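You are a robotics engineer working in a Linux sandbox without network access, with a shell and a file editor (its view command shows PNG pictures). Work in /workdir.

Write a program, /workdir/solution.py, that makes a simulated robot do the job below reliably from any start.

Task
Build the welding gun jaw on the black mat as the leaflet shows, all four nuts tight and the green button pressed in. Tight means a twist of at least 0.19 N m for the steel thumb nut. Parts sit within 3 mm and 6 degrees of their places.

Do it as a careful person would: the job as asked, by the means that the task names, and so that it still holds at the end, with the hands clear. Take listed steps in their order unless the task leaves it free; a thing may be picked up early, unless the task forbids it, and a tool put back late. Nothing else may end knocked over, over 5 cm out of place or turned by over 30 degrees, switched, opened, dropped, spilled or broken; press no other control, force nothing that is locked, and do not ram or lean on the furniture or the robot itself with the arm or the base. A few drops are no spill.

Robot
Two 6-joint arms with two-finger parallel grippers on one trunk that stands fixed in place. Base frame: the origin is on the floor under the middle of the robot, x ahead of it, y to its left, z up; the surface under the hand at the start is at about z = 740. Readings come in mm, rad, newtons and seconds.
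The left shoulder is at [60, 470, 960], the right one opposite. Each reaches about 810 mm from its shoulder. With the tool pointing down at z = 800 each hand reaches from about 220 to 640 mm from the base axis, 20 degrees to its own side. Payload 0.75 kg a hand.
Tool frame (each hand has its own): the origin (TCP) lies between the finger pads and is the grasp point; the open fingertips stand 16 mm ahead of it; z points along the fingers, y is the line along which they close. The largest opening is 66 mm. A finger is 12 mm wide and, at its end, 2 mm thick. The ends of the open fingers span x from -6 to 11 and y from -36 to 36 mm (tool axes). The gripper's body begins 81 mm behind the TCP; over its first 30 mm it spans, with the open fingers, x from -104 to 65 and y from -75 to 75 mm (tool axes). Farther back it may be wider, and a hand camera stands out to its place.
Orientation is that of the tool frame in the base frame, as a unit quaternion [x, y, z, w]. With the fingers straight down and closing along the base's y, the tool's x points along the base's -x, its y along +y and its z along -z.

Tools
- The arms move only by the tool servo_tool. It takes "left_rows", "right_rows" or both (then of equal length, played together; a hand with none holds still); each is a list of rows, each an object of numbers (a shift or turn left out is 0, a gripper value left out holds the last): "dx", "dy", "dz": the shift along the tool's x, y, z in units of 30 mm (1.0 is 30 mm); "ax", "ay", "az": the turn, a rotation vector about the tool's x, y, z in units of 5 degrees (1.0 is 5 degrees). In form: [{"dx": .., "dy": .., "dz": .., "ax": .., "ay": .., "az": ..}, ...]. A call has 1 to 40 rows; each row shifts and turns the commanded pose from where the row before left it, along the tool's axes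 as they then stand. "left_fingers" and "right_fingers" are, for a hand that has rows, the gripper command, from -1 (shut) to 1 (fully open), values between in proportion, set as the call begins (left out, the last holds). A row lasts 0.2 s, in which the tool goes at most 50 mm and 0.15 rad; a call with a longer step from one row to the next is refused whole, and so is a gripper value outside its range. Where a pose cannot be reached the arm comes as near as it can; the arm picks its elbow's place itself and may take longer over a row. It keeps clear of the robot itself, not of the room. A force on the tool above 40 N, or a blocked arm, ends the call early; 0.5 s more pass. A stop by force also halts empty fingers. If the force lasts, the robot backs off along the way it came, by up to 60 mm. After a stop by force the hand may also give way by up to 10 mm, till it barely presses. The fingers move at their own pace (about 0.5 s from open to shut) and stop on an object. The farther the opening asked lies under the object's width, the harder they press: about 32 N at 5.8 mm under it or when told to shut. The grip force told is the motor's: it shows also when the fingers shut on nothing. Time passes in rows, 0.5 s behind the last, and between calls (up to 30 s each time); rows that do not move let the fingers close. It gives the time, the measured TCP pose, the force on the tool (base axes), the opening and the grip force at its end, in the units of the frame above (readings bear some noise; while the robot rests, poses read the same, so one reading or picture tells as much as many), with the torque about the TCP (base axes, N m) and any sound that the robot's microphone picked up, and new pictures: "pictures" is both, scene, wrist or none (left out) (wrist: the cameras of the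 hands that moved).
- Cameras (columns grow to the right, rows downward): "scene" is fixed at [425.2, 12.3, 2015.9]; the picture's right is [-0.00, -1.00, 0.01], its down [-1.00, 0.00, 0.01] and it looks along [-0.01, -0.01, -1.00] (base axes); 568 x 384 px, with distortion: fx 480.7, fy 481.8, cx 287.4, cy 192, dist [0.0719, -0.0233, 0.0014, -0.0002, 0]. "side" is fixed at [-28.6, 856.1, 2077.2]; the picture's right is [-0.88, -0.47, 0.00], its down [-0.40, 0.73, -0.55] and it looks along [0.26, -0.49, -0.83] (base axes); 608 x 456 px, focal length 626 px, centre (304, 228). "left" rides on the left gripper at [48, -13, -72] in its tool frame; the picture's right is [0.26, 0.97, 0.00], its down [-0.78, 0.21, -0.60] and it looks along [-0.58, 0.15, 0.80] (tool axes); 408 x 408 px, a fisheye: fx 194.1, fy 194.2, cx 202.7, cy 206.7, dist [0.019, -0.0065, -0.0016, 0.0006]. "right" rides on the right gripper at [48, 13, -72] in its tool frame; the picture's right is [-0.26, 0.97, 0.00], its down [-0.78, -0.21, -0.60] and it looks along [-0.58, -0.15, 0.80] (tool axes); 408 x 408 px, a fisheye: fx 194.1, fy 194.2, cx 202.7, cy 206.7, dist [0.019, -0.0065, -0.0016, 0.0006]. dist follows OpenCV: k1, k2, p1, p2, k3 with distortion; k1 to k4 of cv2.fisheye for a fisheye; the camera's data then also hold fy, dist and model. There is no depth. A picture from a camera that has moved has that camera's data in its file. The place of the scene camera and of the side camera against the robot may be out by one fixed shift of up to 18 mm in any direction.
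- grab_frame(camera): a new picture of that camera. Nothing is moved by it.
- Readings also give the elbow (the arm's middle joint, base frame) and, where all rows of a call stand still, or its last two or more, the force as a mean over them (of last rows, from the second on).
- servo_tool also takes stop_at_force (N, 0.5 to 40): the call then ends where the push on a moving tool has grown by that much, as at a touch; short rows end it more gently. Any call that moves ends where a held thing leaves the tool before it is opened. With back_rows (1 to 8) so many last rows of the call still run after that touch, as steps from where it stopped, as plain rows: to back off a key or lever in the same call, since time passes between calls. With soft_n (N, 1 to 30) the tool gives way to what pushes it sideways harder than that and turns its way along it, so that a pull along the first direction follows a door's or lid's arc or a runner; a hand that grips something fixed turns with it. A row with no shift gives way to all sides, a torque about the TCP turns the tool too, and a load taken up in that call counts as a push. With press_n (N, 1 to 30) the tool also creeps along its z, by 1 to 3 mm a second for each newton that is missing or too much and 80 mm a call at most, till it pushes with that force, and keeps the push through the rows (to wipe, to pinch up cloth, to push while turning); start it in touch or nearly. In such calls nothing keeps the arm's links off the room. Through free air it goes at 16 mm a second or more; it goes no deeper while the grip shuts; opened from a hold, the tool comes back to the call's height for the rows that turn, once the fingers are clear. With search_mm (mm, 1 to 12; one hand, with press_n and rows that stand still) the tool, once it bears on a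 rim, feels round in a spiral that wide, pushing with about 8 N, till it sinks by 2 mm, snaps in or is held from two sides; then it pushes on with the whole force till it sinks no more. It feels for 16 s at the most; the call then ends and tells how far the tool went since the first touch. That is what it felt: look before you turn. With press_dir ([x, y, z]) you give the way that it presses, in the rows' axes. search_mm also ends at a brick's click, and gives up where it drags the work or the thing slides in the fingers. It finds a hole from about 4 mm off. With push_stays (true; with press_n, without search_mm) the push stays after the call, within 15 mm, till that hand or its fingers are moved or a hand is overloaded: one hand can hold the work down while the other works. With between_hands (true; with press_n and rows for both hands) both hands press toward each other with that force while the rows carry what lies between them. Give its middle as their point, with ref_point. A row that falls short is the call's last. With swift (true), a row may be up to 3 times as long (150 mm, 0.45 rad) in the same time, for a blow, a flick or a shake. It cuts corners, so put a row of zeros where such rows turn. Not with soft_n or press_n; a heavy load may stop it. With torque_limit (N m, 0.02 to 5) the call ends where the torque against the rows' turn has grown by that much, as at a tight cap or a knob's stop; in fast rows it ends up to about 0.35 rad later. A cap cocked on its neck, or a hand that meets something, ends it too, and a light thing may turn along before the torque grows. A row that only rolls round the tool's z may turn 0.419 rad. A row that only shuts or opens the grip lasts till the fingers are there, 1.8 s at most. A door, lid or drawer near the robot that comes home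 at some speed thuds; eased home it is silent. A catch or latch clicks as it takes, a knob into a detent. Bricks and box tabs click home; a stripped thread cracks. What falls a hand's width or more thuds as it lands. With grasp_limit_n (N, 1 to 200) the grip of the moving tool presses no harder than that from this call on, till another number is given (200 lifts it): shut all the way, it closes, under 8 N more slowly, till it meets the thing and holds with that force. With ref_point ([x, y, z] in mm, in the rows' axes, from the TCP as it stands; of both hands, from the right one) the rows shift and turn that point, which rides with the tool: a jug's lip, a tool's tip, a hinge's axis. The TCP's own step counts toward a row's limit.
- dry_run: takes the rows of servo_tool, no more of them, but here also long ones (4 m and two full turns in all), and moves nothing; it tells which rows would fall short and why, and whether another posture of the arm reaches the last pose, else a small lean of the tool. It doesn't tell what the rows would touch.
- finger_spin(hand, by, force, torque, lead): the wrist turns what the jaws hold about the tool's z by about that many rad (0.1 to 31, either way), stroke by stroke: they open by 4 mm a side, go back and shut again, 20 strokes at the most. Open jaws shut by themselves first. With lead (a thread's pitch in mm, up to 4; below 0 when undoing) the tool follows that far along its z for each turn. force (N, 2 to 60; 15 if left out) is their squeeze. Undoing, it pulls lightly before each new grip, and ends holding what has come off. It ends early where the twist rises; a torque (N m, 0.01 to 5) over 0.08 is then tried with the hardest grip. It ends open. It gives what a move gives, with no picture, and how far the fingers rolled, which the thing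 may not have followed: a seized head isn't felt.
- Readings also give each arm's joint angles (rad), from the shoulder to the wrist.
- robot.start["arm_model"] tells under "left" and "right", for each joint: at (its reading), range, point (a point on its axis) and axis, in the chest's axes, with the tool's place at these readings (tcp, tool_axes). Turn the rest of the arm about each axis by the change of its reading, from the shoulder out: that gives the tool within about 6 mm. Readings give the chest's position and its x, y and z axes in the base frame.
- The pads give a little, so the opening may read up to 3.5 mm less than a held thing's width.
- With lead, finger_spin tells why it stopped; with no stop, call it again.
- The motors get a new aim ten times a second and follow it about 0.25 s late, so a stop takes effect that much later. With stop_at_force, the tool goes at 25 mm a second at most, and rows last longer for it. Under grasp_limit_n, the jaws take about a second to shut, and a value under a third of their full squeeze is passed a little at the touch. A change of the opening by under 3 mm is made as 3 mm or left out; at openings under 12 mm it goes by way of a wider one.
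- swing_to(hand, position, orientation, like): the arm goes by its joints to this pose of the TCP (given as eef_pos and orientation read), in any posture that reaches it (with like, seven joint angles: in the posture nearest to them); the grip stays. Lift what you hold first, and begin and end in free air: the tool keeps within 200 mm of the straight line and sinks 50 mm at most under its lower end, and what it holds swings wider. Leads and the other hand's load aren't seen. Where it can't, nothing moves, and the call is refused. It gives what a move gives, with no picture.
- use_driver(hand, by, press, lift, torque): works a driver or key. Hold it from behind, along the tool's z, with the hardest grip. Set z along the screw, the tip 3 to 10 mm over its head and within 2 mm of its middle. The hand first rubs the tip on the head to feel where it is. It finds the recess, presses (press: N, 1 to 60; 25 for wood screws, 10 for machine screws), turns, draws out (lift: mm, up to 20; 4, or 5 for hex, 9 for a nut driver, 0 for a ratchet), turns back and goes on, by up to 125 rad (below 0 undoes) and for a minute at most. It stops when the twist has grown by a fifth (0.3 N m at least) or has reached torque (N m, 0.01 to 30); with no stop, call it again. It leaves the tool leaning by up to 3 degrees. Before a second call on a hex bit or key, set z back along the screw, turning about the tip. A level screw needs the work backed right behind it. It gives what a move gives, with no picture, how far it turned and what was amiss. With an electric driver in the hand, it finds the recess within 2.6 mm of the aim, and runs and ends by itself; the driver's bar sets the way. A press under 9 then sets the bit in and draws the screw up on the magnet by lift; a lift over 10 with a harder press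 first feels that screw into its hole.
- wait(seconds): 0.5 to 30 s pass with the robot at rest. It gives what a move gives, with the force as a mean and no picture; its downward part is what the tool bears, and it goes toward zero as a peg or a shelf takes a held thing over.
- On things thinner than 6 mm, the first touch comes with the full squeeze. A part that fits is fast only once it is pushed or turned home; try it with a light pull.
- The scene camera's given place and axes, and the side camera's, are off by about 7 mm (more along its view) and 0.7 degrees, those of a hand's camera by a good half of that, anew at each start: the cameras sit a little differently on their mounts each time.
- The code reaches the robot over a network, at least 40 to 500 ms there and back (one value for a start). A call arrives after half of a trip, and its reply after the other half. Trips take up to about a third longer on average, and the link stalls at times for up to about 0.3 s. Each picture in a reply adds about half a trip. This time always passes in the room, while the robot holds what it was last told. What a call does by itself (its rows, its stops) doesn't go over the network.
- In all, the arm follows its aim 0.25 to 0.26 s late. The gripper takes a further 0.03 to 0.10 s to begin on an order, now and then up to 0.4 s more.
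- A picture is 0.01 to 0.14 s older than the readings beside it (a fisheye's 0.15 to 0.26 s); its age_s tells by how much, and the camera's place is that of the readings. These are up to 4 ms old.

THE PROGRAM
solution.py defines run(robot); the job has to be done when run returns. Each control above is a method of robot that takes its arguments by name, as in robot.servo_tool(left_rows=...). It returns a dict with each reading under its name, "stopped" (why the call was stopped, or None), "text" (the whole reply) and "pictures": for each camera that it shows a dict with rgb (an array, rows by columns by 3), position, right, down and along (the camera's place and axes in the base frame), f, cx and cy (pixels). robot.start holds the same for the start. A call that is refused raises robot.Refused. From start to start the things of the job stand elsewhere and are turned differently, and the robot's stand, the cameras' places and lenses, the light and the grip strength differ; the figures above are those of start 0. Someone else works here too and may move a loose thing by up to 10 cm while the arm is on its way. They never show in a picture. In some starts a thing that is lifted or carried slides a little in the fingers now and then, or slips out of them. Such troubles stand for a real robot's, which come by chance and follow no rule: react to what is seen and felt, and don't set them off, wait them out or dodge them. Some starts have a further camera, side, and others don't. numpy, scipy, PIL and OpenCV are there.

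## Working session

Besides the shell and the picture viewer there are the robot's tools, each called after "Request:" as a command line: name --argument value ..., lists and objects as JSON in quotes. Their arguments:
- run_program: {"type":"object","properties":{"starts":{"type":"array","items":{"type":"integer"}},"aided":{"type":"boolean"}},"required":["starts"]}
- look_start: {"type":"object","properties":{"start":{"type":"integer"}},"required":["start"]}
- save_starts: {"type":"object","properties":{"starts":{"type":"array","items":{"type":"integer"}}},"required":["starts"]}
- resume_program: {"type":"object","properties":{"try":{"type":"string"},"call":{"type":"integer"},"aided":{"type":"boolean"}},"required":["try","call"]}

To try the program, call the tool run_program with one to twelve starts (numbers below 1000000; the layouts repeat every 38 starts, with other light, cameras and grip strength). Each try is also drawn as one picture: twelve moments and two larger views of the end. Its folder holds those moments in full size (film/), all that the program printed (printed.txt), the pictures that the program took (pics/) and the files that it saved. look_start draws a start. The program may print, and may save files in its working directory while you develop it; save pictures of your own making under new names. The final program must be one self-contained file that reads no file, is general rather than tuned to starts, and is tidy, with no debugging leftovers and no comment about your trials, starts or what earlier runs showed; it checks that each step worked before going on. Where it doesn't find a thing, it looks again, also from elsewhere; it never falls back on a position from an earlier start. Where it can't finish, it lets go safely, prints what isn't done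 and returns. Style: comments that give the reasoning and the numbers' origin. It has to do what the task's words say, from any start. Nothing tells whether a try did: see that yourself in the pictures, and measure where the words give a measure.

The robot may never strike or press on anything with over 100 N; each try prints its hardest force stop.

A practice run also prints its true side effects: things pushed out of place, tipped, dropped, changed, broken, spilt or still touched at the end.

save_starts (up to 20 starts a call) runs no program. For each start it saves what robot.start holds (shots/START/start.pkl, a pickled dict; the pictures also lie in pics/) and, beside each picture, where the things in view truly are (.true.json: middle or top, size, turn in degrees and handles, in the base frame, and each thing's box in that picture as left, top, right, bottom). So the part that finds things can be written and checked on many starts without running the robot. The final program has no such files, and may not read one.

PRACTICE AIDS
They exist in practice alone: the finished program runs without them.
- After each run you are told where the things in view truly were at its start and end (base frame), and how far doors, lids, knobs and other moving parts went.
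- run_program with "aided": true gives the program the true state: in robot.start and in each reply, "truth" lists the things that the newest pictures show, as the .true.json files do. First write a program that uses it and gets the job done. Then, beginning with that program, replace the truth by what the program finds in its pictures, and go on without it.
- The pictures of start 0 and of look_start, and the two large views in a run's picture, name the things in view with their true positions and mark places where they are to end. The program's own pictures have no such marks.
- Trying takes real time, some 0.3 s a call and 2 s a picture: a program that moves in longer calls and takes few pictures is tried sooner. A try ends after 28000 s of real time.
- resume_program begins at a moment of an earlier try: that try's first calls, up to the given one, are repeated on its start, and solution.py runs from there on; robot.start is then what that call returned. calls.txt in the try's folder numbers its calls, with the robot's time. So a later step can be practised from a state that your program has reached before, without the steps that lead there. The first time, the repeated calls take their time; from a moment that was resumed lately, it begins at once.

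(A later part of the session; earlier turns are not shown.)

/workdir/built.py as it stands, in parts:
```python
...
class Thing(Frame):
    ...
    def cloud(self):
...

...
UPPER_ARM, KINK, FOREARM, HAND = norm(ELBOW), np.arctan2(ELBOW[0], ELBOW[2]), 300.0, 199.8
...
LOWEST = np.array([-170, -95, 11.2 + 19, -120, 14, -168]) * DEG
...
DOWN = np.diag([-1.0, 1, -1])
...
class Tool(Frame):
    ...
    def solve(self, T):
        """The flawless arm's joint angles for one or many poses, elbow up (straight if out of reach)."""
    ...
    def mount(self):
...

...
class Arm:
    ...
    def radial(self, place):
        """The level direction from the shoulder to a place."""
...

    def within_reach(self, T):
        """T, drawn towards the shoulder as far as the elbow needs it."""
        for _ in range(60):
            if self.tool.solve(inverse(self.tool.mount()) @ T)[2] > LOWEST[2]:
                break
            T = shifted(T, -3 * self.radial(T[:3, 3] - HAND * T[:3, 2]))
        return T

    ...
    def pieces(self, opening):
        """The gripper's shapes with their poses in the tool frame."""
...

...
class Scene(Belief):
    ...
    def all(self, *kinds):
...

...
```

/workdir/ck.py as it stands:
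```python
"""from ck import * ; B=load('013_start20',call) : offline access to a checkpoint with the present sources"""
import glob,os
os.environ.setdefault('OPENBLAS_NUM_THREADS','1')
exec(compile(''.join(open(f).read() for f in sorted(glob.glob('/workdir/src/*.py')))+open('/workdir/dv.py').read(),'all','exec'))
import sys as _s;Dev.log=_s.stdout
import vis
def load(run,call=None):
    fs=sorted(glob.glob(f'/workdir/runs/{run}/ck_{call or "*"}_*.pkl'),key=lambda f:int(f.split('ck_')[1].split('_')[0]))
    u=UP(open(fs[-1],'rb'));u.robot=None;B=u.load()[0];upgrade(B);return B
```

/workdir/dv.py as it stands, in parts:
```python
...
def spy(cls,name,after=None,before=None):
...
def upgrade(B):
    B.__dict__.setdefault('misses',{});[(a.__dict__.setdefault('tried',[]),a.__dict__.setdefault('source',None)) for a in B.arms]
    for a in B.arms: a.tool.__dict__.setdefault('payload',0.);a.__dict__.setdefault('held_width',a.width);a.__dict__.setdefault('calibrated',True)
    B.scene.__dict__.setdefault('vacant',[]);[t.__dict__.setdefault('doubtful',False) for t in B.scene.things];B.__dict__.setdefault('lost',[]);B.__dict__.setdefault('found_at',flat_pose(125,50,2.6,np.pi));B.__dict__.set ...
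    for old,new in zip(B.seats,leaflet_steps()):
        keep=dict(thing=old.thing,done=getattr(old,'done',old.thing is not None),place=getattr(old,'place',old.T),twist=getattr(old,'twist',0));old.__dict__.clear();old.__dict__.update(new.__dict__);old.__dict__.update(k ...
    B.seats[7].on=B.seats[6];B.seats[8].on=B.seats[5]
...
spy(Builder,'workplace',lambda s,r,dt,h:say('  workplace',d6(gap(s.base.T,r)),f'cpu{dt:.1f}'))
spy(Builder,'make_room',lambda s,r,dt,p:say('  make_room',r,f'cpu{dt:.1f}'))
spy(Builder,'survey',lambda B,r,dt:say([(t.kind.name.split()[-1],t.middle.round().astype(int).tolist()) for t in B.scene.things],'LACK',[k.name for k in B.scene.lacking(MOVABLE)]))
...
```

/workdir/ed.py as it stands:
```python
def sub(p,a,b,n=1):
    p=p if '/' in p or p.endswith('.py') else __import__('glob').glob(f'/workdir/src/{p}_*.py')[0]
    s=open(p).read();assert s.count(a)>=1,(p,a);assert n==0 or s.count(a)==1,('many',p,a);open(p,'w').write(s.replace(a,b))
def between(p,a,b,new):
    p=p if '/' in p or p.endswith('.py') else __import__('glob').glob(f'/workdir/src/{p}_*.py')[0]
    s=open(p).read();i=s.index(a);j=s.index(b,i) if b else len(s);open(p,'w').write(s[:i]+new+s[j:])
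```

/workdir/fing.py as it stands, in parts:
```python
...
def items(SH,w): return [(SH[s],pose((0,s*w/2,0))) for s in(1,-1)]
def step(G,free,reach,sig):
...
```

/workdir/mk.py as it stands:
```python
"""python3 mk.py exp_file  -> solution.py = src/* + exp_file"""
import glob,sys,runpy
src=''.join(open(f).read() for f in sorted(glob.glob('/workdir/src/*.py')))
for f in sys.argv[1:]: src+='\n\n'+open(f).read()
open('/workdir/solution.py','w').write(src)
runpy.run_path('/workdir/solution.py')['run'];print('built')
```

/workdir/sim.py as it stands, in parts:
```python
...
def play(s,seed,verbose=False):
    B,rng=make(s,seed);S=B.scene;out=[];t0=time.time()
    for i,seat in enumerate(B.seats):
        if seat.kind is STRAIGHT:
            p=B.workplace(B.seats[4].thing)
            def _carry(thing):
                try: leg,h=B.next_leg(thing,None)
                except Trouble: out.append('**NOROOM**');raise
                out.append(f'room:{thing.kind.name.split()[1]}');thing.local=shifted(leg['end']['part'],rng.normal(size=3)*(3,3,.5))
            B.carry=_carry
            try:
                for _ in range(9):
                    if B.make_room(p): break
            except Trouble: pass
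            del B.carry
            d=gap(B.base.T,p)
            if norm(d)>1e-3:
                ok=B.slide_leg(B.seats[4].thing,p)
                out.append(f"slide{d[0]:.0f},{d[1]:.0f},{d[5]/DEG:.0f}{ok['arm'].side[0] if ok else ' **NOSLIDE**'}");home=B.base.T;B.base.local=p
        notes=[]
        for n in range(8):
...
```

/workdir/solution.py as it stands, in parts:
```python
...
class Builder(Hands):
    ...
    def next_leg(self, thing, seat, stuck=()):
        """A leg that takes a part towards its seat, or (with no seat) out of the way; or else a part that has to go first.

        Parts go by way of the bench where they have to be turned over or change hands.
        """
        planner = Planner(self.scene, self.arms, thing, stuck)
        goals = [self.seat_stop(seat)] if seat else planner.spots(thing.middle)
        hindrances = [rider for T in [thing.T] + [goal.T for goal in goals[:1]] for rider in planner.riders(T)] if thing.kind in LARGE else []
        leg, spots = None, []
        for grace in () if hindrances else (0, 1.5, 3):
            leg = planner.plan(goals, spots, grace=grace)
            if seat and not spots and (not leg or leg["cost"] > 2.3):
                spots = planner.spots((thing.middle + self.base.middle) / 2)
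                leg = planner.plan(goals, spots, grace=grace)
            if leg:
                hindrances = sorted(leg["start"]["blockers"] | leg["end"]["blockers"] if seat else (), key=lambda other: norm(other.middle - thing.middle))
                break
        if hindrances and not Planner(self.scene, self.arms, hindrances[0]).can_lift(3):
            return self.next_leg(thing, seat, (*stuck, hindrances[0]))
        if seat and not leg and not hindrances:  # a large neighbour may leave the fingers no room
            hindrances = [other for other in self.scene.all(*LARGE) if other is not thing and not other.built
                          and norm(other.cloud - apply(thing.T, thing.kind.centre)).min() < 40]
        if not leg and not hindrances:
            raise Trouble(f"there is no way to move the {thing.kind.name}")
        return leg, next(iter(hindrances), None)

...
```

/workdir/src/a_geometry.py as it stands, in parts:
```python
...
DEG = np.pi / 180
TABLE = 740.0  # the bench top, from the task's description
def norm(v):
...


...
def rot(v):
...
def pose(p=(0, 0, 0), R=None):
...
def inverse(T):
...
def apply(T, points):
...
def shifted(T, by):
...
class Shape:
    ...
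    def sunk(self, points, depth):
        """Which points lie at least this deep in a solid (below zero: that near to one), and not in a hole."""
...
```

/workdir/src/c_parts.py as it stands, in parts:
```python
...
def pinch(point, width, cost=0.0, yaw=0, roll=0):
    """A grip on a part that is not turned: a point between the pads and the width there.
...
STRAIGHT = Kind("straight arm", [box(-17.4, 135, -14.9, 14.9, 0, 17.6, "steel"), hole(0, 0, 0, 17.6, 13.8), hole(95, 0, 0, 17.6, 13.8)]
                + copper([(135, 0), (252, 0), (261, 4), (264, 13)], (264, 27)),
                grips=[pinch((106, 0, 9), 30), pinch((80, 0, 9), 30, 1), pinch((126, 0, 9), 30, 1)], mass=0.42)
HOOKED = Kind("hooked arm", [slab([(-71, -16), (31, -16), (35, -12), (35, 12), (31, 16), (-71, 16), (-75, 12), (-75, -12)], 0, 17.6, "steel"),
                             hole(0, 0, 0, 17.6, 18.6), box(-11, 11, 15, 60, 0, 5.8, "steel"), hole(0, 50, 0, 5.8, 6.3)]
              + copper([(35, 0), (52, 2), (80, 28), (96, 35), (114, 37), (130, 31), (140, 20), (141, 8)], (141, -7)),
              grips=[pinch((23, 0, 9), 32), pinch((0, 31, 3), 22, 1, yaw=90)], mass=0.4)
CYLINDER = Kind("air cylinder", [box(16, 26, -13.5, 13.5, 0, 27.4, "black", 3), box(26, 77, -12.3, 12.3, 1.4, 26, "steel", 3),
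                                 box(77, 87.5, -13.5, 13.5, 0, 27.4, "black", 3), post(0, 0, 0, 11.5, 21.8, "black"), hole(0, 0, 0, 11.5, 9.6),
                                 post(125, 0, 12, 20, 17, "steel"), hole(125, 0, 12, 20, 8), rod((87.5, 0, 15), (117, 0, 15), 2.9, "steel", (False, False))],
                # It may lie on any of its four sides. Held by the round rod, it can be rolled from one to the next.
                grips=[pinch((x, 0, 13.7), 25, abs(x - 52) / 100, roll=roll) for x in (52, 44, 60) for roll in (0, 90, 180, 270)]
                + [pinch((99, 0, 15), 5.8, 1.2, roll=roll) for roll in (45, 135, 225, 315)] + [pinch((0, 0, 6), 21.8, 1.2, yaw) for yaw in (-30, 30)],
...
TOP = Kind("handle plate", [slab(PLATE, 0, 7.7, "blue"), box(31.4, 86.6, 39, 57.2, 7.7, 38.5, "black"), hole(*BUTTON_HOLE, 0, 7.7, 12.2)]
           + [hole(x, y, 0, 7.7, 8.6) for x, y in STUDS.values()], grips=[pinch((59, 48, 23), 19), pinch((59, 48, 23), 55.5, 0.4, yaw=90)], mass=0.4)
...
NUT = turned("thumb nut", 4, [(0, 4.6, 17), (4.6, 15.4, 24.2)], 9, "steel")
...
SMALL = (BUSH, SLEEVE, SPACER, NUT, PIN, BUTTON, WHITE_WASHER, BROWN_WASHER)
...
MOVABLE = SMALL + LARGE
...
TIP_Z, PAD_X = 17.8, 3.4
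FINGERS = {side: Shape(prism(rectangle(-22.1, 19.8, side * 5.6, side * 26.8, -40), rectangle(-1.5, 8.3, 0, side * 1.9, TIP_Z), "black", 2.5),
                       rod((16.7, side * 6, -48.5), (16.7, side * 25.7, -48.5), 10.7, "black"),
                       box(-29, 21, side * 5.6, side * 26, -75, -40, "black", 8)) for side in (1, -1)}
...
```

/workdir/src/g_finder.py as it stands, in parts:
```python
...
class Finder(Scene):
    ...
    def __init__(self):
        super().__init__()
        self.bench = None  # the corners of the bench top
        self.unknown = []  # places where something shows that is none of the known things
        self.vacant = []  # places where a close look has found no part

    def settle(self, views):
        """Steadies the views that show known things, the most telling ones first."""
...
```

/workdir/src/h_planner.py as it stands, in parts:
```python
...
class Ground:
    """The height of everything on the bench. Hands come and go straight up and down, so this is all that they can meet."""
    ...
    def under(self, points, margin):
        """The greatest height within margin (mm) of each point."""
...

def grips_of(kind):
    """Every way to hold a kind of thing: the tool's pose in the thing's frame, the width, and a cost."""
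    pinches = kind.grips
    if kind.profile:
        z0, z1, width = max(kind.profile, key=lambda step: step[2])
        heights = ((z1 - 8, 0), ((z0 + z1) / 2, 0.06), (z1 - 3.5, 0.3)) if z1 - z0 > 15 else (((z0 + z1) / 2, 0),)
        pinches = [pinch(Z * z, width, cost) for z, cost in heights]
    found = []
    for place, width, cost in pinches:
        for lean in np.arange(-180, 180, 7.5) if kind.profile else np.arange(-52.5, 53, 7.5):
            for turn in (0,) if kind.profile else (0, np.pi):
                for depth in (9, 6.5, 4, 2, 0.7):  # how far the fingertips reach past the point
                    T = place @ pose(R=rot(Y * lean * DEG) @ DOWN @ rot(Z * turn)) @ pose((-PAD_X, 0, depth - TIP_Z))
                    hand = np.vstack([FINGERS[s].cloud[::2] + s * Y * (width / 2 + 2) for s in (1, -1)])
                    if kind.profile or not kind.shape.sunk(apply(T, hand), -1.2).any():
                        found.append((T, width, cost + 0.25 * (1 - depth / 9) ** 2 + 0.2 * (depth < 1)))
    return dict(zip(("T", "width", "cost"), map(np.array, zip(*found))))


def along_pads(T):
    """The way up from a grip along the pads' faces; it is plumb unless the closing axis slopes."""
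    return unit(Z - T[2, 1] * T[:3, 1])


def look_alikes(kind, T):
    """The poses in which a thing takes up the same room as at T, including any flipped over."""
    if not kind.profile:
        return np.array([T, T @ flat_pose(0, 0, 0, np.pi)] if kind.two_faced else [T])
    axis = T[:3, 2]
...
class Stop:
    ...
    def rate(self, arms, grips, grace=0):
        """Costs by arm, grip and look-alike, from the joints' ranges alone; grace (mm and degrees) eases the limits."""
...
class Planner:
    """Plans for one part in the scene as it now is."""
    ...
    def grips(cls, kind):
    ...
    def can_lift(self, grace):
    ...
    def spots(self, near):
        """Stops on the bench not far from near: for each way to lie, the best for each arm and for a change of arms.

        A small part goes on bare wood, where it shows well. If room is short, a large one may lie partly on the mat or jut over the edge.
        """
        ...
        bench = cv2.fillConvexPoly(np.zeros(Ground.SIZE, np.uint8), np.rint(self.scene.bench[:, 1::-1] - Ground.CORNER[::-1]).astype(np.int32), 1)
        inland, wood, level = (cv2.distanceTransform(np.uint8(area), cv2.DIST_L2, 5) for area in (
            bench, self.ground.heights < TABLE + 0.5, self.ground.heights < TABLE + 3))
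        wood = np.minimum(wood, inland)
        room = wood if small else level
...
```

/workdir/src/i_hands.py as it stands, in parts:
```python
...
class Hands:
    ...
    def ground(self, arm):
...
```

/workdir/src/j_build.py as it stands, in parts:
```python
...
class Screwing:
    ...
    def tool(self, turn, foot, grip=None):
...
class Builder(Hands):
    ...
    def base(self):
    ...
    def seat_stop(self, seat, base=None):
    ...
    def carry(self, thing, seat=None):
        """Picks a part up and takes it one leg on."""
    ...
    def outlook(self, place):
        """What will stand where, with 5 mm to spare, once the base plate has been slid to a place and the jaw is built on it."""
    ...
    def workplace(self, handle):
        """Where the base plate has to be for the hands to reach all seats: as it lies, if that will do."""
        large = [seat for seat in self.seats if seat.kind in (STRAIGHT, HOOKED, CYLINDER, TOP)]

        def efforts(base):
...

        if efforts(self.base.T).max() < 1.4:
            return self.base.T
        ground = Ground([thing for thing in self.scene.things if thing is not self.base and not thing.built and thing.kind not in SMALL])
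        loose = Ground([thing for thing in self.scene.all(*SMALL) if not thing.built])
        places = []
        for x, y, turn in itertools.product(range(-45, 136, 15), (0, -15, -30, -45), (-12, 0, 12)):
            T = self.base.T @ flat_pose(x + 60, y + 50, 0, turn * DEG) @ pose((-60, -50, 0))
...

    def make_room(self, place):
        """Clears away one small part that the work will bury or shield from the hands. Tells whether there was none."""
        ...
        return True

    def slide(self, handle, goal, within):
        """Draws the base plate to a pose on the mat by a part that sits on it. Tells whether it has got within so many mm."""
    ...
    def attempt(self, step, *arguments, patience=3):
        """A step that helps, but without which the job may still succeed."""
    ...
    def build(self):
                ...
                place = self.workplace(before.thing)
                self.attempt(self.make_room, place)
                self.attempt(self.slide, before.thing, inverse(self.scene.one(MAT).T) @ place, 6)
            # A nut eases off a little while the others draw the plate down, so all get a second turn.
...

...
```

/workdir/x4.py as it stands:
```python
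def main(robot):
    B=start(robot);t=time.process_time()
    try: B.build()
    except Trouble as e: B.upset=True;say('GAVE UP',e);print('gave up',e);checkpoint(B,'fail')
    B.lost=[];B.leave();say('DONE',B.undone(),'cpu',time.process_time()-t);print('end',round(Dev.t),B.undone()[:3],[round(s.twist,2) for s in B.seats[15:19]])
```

```bash
cd /workdir && cat > e5.py <<'E'
from ed import *
between('h','''def grips_of(kind):''','''def along_pads''','''def grips_of(kind):
    """Every way to hold a kind of thing: the tool's pose in the thing's frame, the width, and a cost."""
    pinches = kind.grips
    if kind.profile:
        z0, z1, width = max(kind.profile, key=lambda step: step[2])
        heights = [(z1 - 8, 0), ((z0 + z1) / 2, 0.06), (z1 - 3.5, 0.3)] if z1 - z0 > 15 else [((z0 + z1) / 2, 0)]
        # Beside a wall or at the end of the reach, the pads may only get at the very end of a part.
        pinches = [pinch(Z * z, width, cost) for z, cost in heights + [(z0 - 1, 1), (z1 + 1, 1)] * (z1 - z0 > 10)]

    def sound(T, width):
        """Whether 3 mm of a turned part's flank lie between the pads, or the fingers are clear of another part's other pieces."""
        if kind.profile:
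            x, _, z = apply(inverse(T), np.outer(np.arange(z0 + 0.25, z1, 0.5), Z)).T
            return np.sum((z < TIP_Z - 0.5) & (abs(x - PAD_X) < 5 + 0.2 * (TIP_Z - z))) >= 5
        return not kind.shape.sunk(apply(T, np.vstack([FINGERS[s].cloud[::2] + s * Y * (width / 2 + 2) for s in (1, -1)])), -1.2).any()

    found = []
    for place, width, cost in pinches:
        for lean in np.arange(-180, 180, 7.5) if kind.profile else np.arange(-52.5, 53, 7.5):
            for turn in (0,) if kind.profile else (0, np.pi):
                for depth in (9, 6.5, 4, 2, 0.7)[::1 + (cost >= 1)]:  # how far the fingertips reach past the point
                    T = place @ pose(R=rot(Y * lean * DEG) @ DOWN @ rot(Z * turn)) @ pose((-PAD_X, 0, depth - TIP_Z))
                    if sound(T, width):
                        found.append((T, width, cost + 0.25 * (1 - depth / 9) ** 2 + 0.2 * (depth < 1)))
    return dict(zip(("T", "width", "cost"), map(np.array, zip(*found))))


''')
sub('h','''        inland, wood, level = (cv2.distanceTransform(np.uint8(area), cv2.DIST_L2, 5) for area in (
            bench, self.ground.heights < TABLE + 0.5, self.ground.heights < TABLE + 3))
''','''        heights = np.maximum(self.ground.heights, Ground(self.scene.ghosts * small).heights)
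        inland, wood, level = (cv2.distanceTransform(np.uint8(area), cv2.DIST_L2, 5) for area in (bench, heights < TABLE + 0.5, heights < TABLE + 3))
''')
sub('g','''        self.vacant = []  # places where a close look has found no part
''','''        self.vacant = []  # places where a close look has found no part
        self.ghosts = []  # what is yet to be built, and the way there
''')
between('j','''    def make_room(self, place):''','''    def slide(self''','''    def make_room(self):
        """Clears away one small part that the work will bury or shield from the hands. Tells whether there was none."""
        ghosts = self.scene.ghosts
        coming = Ground(ghosts)
        for thing in self.scene.all(*SMALL):
            near = lambda margin: coming.under(thing.cloud, margin).max() > TABLE + 4 and coming.under(thing.cloud, margin).max() != PLATFORM_TOP
            if not thing.built and min(norm(apply(ghost.T, ghost.shape.cloud) - thing.middle).min() for ghost in ghosts) < 150:
                buried = coming.under(thing.cloud, 5).max() > TABLE + 4
                if (buried or not Planner(self.scene, self.arms, thing, ghosts).can_lift(1.5)) and Planner(self.scene, self.arms, thing).can_lift(3):
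                    self.carry(thing)
                    return False
        return True

''')
sub('j','''            near = lambda margin: coming.under(thing.cloud, margin).max() > TABLE + 4 and coming.under(thing.cloud, margin).max() != PLATFORM_TOP
''','')
sub('j','''                self.attempt(self.make_room, place)
''','''                self.scene.ghosts = self.outlook(place)
                self.attempt(self.make_room)
''')
sub('j','if efforts(self.base.T).max() < 1.4:','if efforts(self.base.T).max() < 0.6:')
sub('e','''        for _ in range(60):
            if self.tool.solve(inverse(self.tool.mount()) @ T)[2] > LOWEST[2]:
                break
            T = shifted(T, -3 * self.radial(T[:3, 3] - HAND * T[:3, 2]))
''','''        for _ in range(150):
            if self.tool.solve(inverse(self.tool.mount()) @ T)[2] > LOWEST[2]:
                break
            T = shifted(T, -1.2 * self.radial(T[:3, 3] - HAND * T[:3, 2]))
''')
sub('sim.py','if B.make_room(p): break','if B.make_room(): break')
sub('sim.py','            B.carry=_carry\n','            B.carry=_carry;S.ghosts=B.outlook(p)\n')
sub('dv.py',"spy(Builder,'make_room',lambda s,r,dt,p:","spy(Builder,'make_room',lambda s,r,dt:")
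sub('dv.py',"B.scene.__dict__.setdefault('vacant',[]);","B.scene.__dict__.setdefault('vacant',[]);B.scene.__dict__.setdefault('ghosts',[]);")
E
python3 e5.py && python3 mk.py dv.py x4.py && python3 - <<'E'
from ck import *
print({k.name:len(Planner.grips(k)['T']) for k in MOVABLE})
E
(python3 sim.py 2 0 9 12 14 29 > o1.txt 2>&1 & python3 sim.py 2 31 23 19 17 24 > o2.txt 2>&1; wait); cat o1.txt o2.txt
```

```text
built
{'brass bush': 962, 'white sleeve': 962, 'black spacer': 962, 'thumb nut': 482, 'link pin': 240, 'green button': 482, 'white washer': 240, 'brown washer': 240, 'brown strip': 630, 'straight arm': 330, 'hooked arm': 197, 'air cylinder': 2002, 'handle plate': 300}
0 [487   2] 0bus:via,r37 3was:l45g1.5 4str:r37 room:button slide-17,-66,-12r 6arm:via 7was:via 10spa:l45 11pin:via 15nut:via,r37,arc97 16nut:via 17nut:via 18nut:l38,arc38 19but:via 38s
9 [454 -81] 0bus:via 2sle:l38 3was:viag1.5,r22g1.5 4str:r37 slide-58,-146,12r 6arm:via 7was:via 10spa:via 11pin:via 14was:viag1.5 16nut:via 17nut:via,r37 18nut:via,arc97 19but:via 35s
12 [480 246] 0bus:via,l37 4str:via,via slide-30,30,0l 5arm:clear nut 8str:via 9cyl:via 12pla:via 16nut:via,via 17nut:l37,arc97 29s
14 [455 174] 0bus:l53 4str:via 6arm:via 8str:via 9cyl:via 12pla:via 15nut:via,l37 17nut:arc60 19but:via,l38 22s
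29 [495 -84] 0bus:via 3was:via room:button slide-15,-105,0r 6arm:via 7was:via 10spa:**NONE black spacer [691, 110, 748] y-0 t0** 12pla:via 13was:l38 14was:viag1.5 15nut:via,r37 16nut:via 17nut:via 18nut:via,arc75 19but:via 33s
31 [490 -75] 2sle:via 3was:via,via,via slide-16,-96,-12r 5arm:clear nut 6arm:via 7was:via 14was:viag1.5 16nut:viag1.5,r37 17nut:via 18nut:via,arc82 19but:via 43s
23 [424 -49] slide-30,-120,0r 6arm:clear nut,via 7was:via 11pin:via 14was:l37 17nut:**NONE thumb nut [630, 159, 752] y113 t90** 18nut:via,l37,arc97 19but:via 27s
19 [492 249] 0bus:l45 1sle:via 2sle:l37 4str:via slide-15,30,0l 8str:via 9cyl:via 10spa:l37 12pla:via 17nut:arc75 24s
17 [455 167] 1sle:via 2sle:l37 4str:via 8str:via 9cyl:via 12pla:via 17nut:arc52 21s
24 [428 -55] 0bus:l37 3was:l37 slide-31,-120,0r 6arm:via 7was:via 10spa:l37 11pin:via 14was:l45 15nut:via 16nut:via 17nut:via 18nut:via,r37,arc97 19but:via 32s
```

```bash
cd /workdir && cat > e6.py <<'E'
from ed import *
between('j','''        large = [seat for seat in self.seats if seat.kind in (STRAIGHT, HOOKED, CYLINDER, TOP)]''','''        ground = Ground([thing for thing in self.scene.things if thing is not self.base''','''        telling = [seat for seat in self.seats if seat.kind in (STRAIGHT, HOOKED, CYLINDER, TOP)] + self.seats[-3:-1]  # and the far nuts

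        def efforts(base):
            stops = [self.seat_stop(seat, base) for seat in telling]
            for stop, seat in zip(stops, telling):
                stop.rate(self.arms, {name: column[Planner.grips(seat.kind)["cost"] < 0.5] for name, column in Planner.grips(seat.kind).items()})
            return np.array([stop.best.min() * (0.5 if seat.kind is NUT else 1) for stop, seat in zip(stops, telling)])

        # An effort of 0.6 is a lean of about 25 degrees, and 1.4 one of 40. Only the latter is worth a long way.
        worst = efforts(self.base.T)[:4].max()
        if worst < 0.6:
            return self.base.T
''')
sub('j','range(-45, 136, 15)','range(-45, 136 if worst > 1.4 else 16, 15)')
E
python3 e6.py && python3 mk.py dv.py x4.py && (python3 t33.py 2 0 29 12 > o1.txt 2>&1 & python3 t33.py 2 23 4 19 > o2.txt 2>&1; wait); cat o1.txt o2.txt
```

```text
built
0 [487   2] 0bus:via,r37 3was:l45g1.5 4str:r37 room:button slide-17,-66,-12r 6arm:via 7was:via 10spa:l45 11pin:via 15nut:via,r37,arc97 16nut:via 17nut:via 18nut:l38,arc38 19but:via 39s
29 WHY black spacer [691. 110. 748.] tilt 0 yaw 0 base [495. -84.]
  start finite by arm [44  0] of 962
     0 [(3.0, 45, [676, 107, 755]), (3.4, 53, [676, 105, 755]), (3.4, 53, [676, 105, 755])]
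  goal finite by arm [  0 360] of 962
     1 [(-1.3, 30, [608, -93, 781]), (-0.3, 22, [605, -93, 780]), (-0.2, 30, [609, -93, 779])]
12 [480 246] 0bus:via,l37 4str:via,via slide-30,30,0l 5arm:clear nut 8str:via 9cyl:via 12pla:via 16nut:via,via 17nut:l37,arc97 31s
23 WHY thumb nut [630. 159. 752.] tilt 90 yaw 113 base [412.  60.]
  start finite by arm [163   0] of 482
     0 [(7.8, 39, [615, 160, 751]), (7.8, 39, [615, 160, 751]), (7.8, 39, [618, 154, 751])]
  goal finite by arm [70 85] of 482
     0 [(-15.6, 15, [439, -23, 810]), (-15.6, 15, [441, -25, 810]), (-15.6, 15, [443, -27, 810])]
     1 [(-16.5, 0, [425, -23, 811]), (-16.5, 0, [428, -22, 811]), (-16.5, 0, [438, -21, 811])]
4 [491 -42] 0bus:via 3was:l45g1.5 4str:r37 slide-16,-111,-12r 6arm:clear nut,via 7was:via 10spa:via 11pin:via 14was:l53 15nut:via,r37 16nut:via 17nut:via 18nut:via,arc67 19but:via 35s
19 [477 264] 0bus:l45 1sle:via 2sle:l37 4str:via slide-30,45,0l 8str:via 9cyl:via 10spa:l37 12pla:via 16nut:via 17nut:arc105 28s
```

```bash
cd /workdir && python3 - <<'E'
from ed import *
sub('j','(0, 1.5, 3):\n            leg','(0, 1.5, 3, 5):\n            leg')
E
python3 mk.py dv.py x4.py; for d in runs/040_*; do echo $d $(stat -c %y $d/solution.py | cut -c12-19) $(stat -c %y $(ls -t $d/* -d | head -1) | cut -c12-19) $(stat -c %y $d/o000.jpg | cut -c12-19) $(stat -c %y $d/log.txt | cut -c12-19) $(ls $d/pics/*.png | wc -l) $(tail -1 $d/calls.txt | cut -c1-60); tail -1 $d/log.txt | cut -c1-150; done; df -h /workdir | tail -1; du -sh runs
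```

```text
built
runs/040_start14 18:47:01 19:11:24 18:50:56 19:10:56 309 418 1268.2 s swing_to
[418 1268s] DONE ['handle plate (step 13)', 'brown washer (step 14)', 'brown washer (step 15)', 'thumb nut (step 16)', 'thumb nut (step 17)', 'thumb n
runs/040_start2 18:46:39 19:51:12 18:50:49 19:50:05 565 924 3059.1 s swing_to
[924 3059s] DONE ['green button (step 20)'] cpu 251.636521862
runs/040_start20 18:46:39 19:00:13 18:50:43 18:59:46 173 251 814.3 s swing_to
[251 814s] DONE ['brown strip (step 9)', 'air cylinder (step 10)', 'black spacer (step 11)', 'link pin (step 12)', 'handle plate (step 13)', 'brown wa
runs/040_start22 18:46:39 20:13:14 18:50:55 20:11:10 1270 1419 5575.6 s swing_to
[1419 5576s] DONE ['thumb nut (step 16)', 'thumb nut (step 17)', 'thumb nut (step 18)', 'thumb nut (step 19)', 'green button (step 20)'] cpu 763.63424
runs/040_start30 18:46:38 19:47:01 18:50:36 19:46:05 423 977 2751.9 s swing_to
[977 2752s] DONE ['green button (step 20)'] cpu 151.00899735299998
runs/040_start8 18:47:01 19:27:45 18:51:00 19:26:18 699 859 3468.7 s swing_to
[859 3469s] DONE ['white sleeve (step 3)', 'white washer (step 4)', 'brown strip (step 5)', 'straight arm (step 6)', 'hooked arm (step 7)', 'white was
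/dev/vda        252G  6.3G   75G   8% /
3.9G	runs
```

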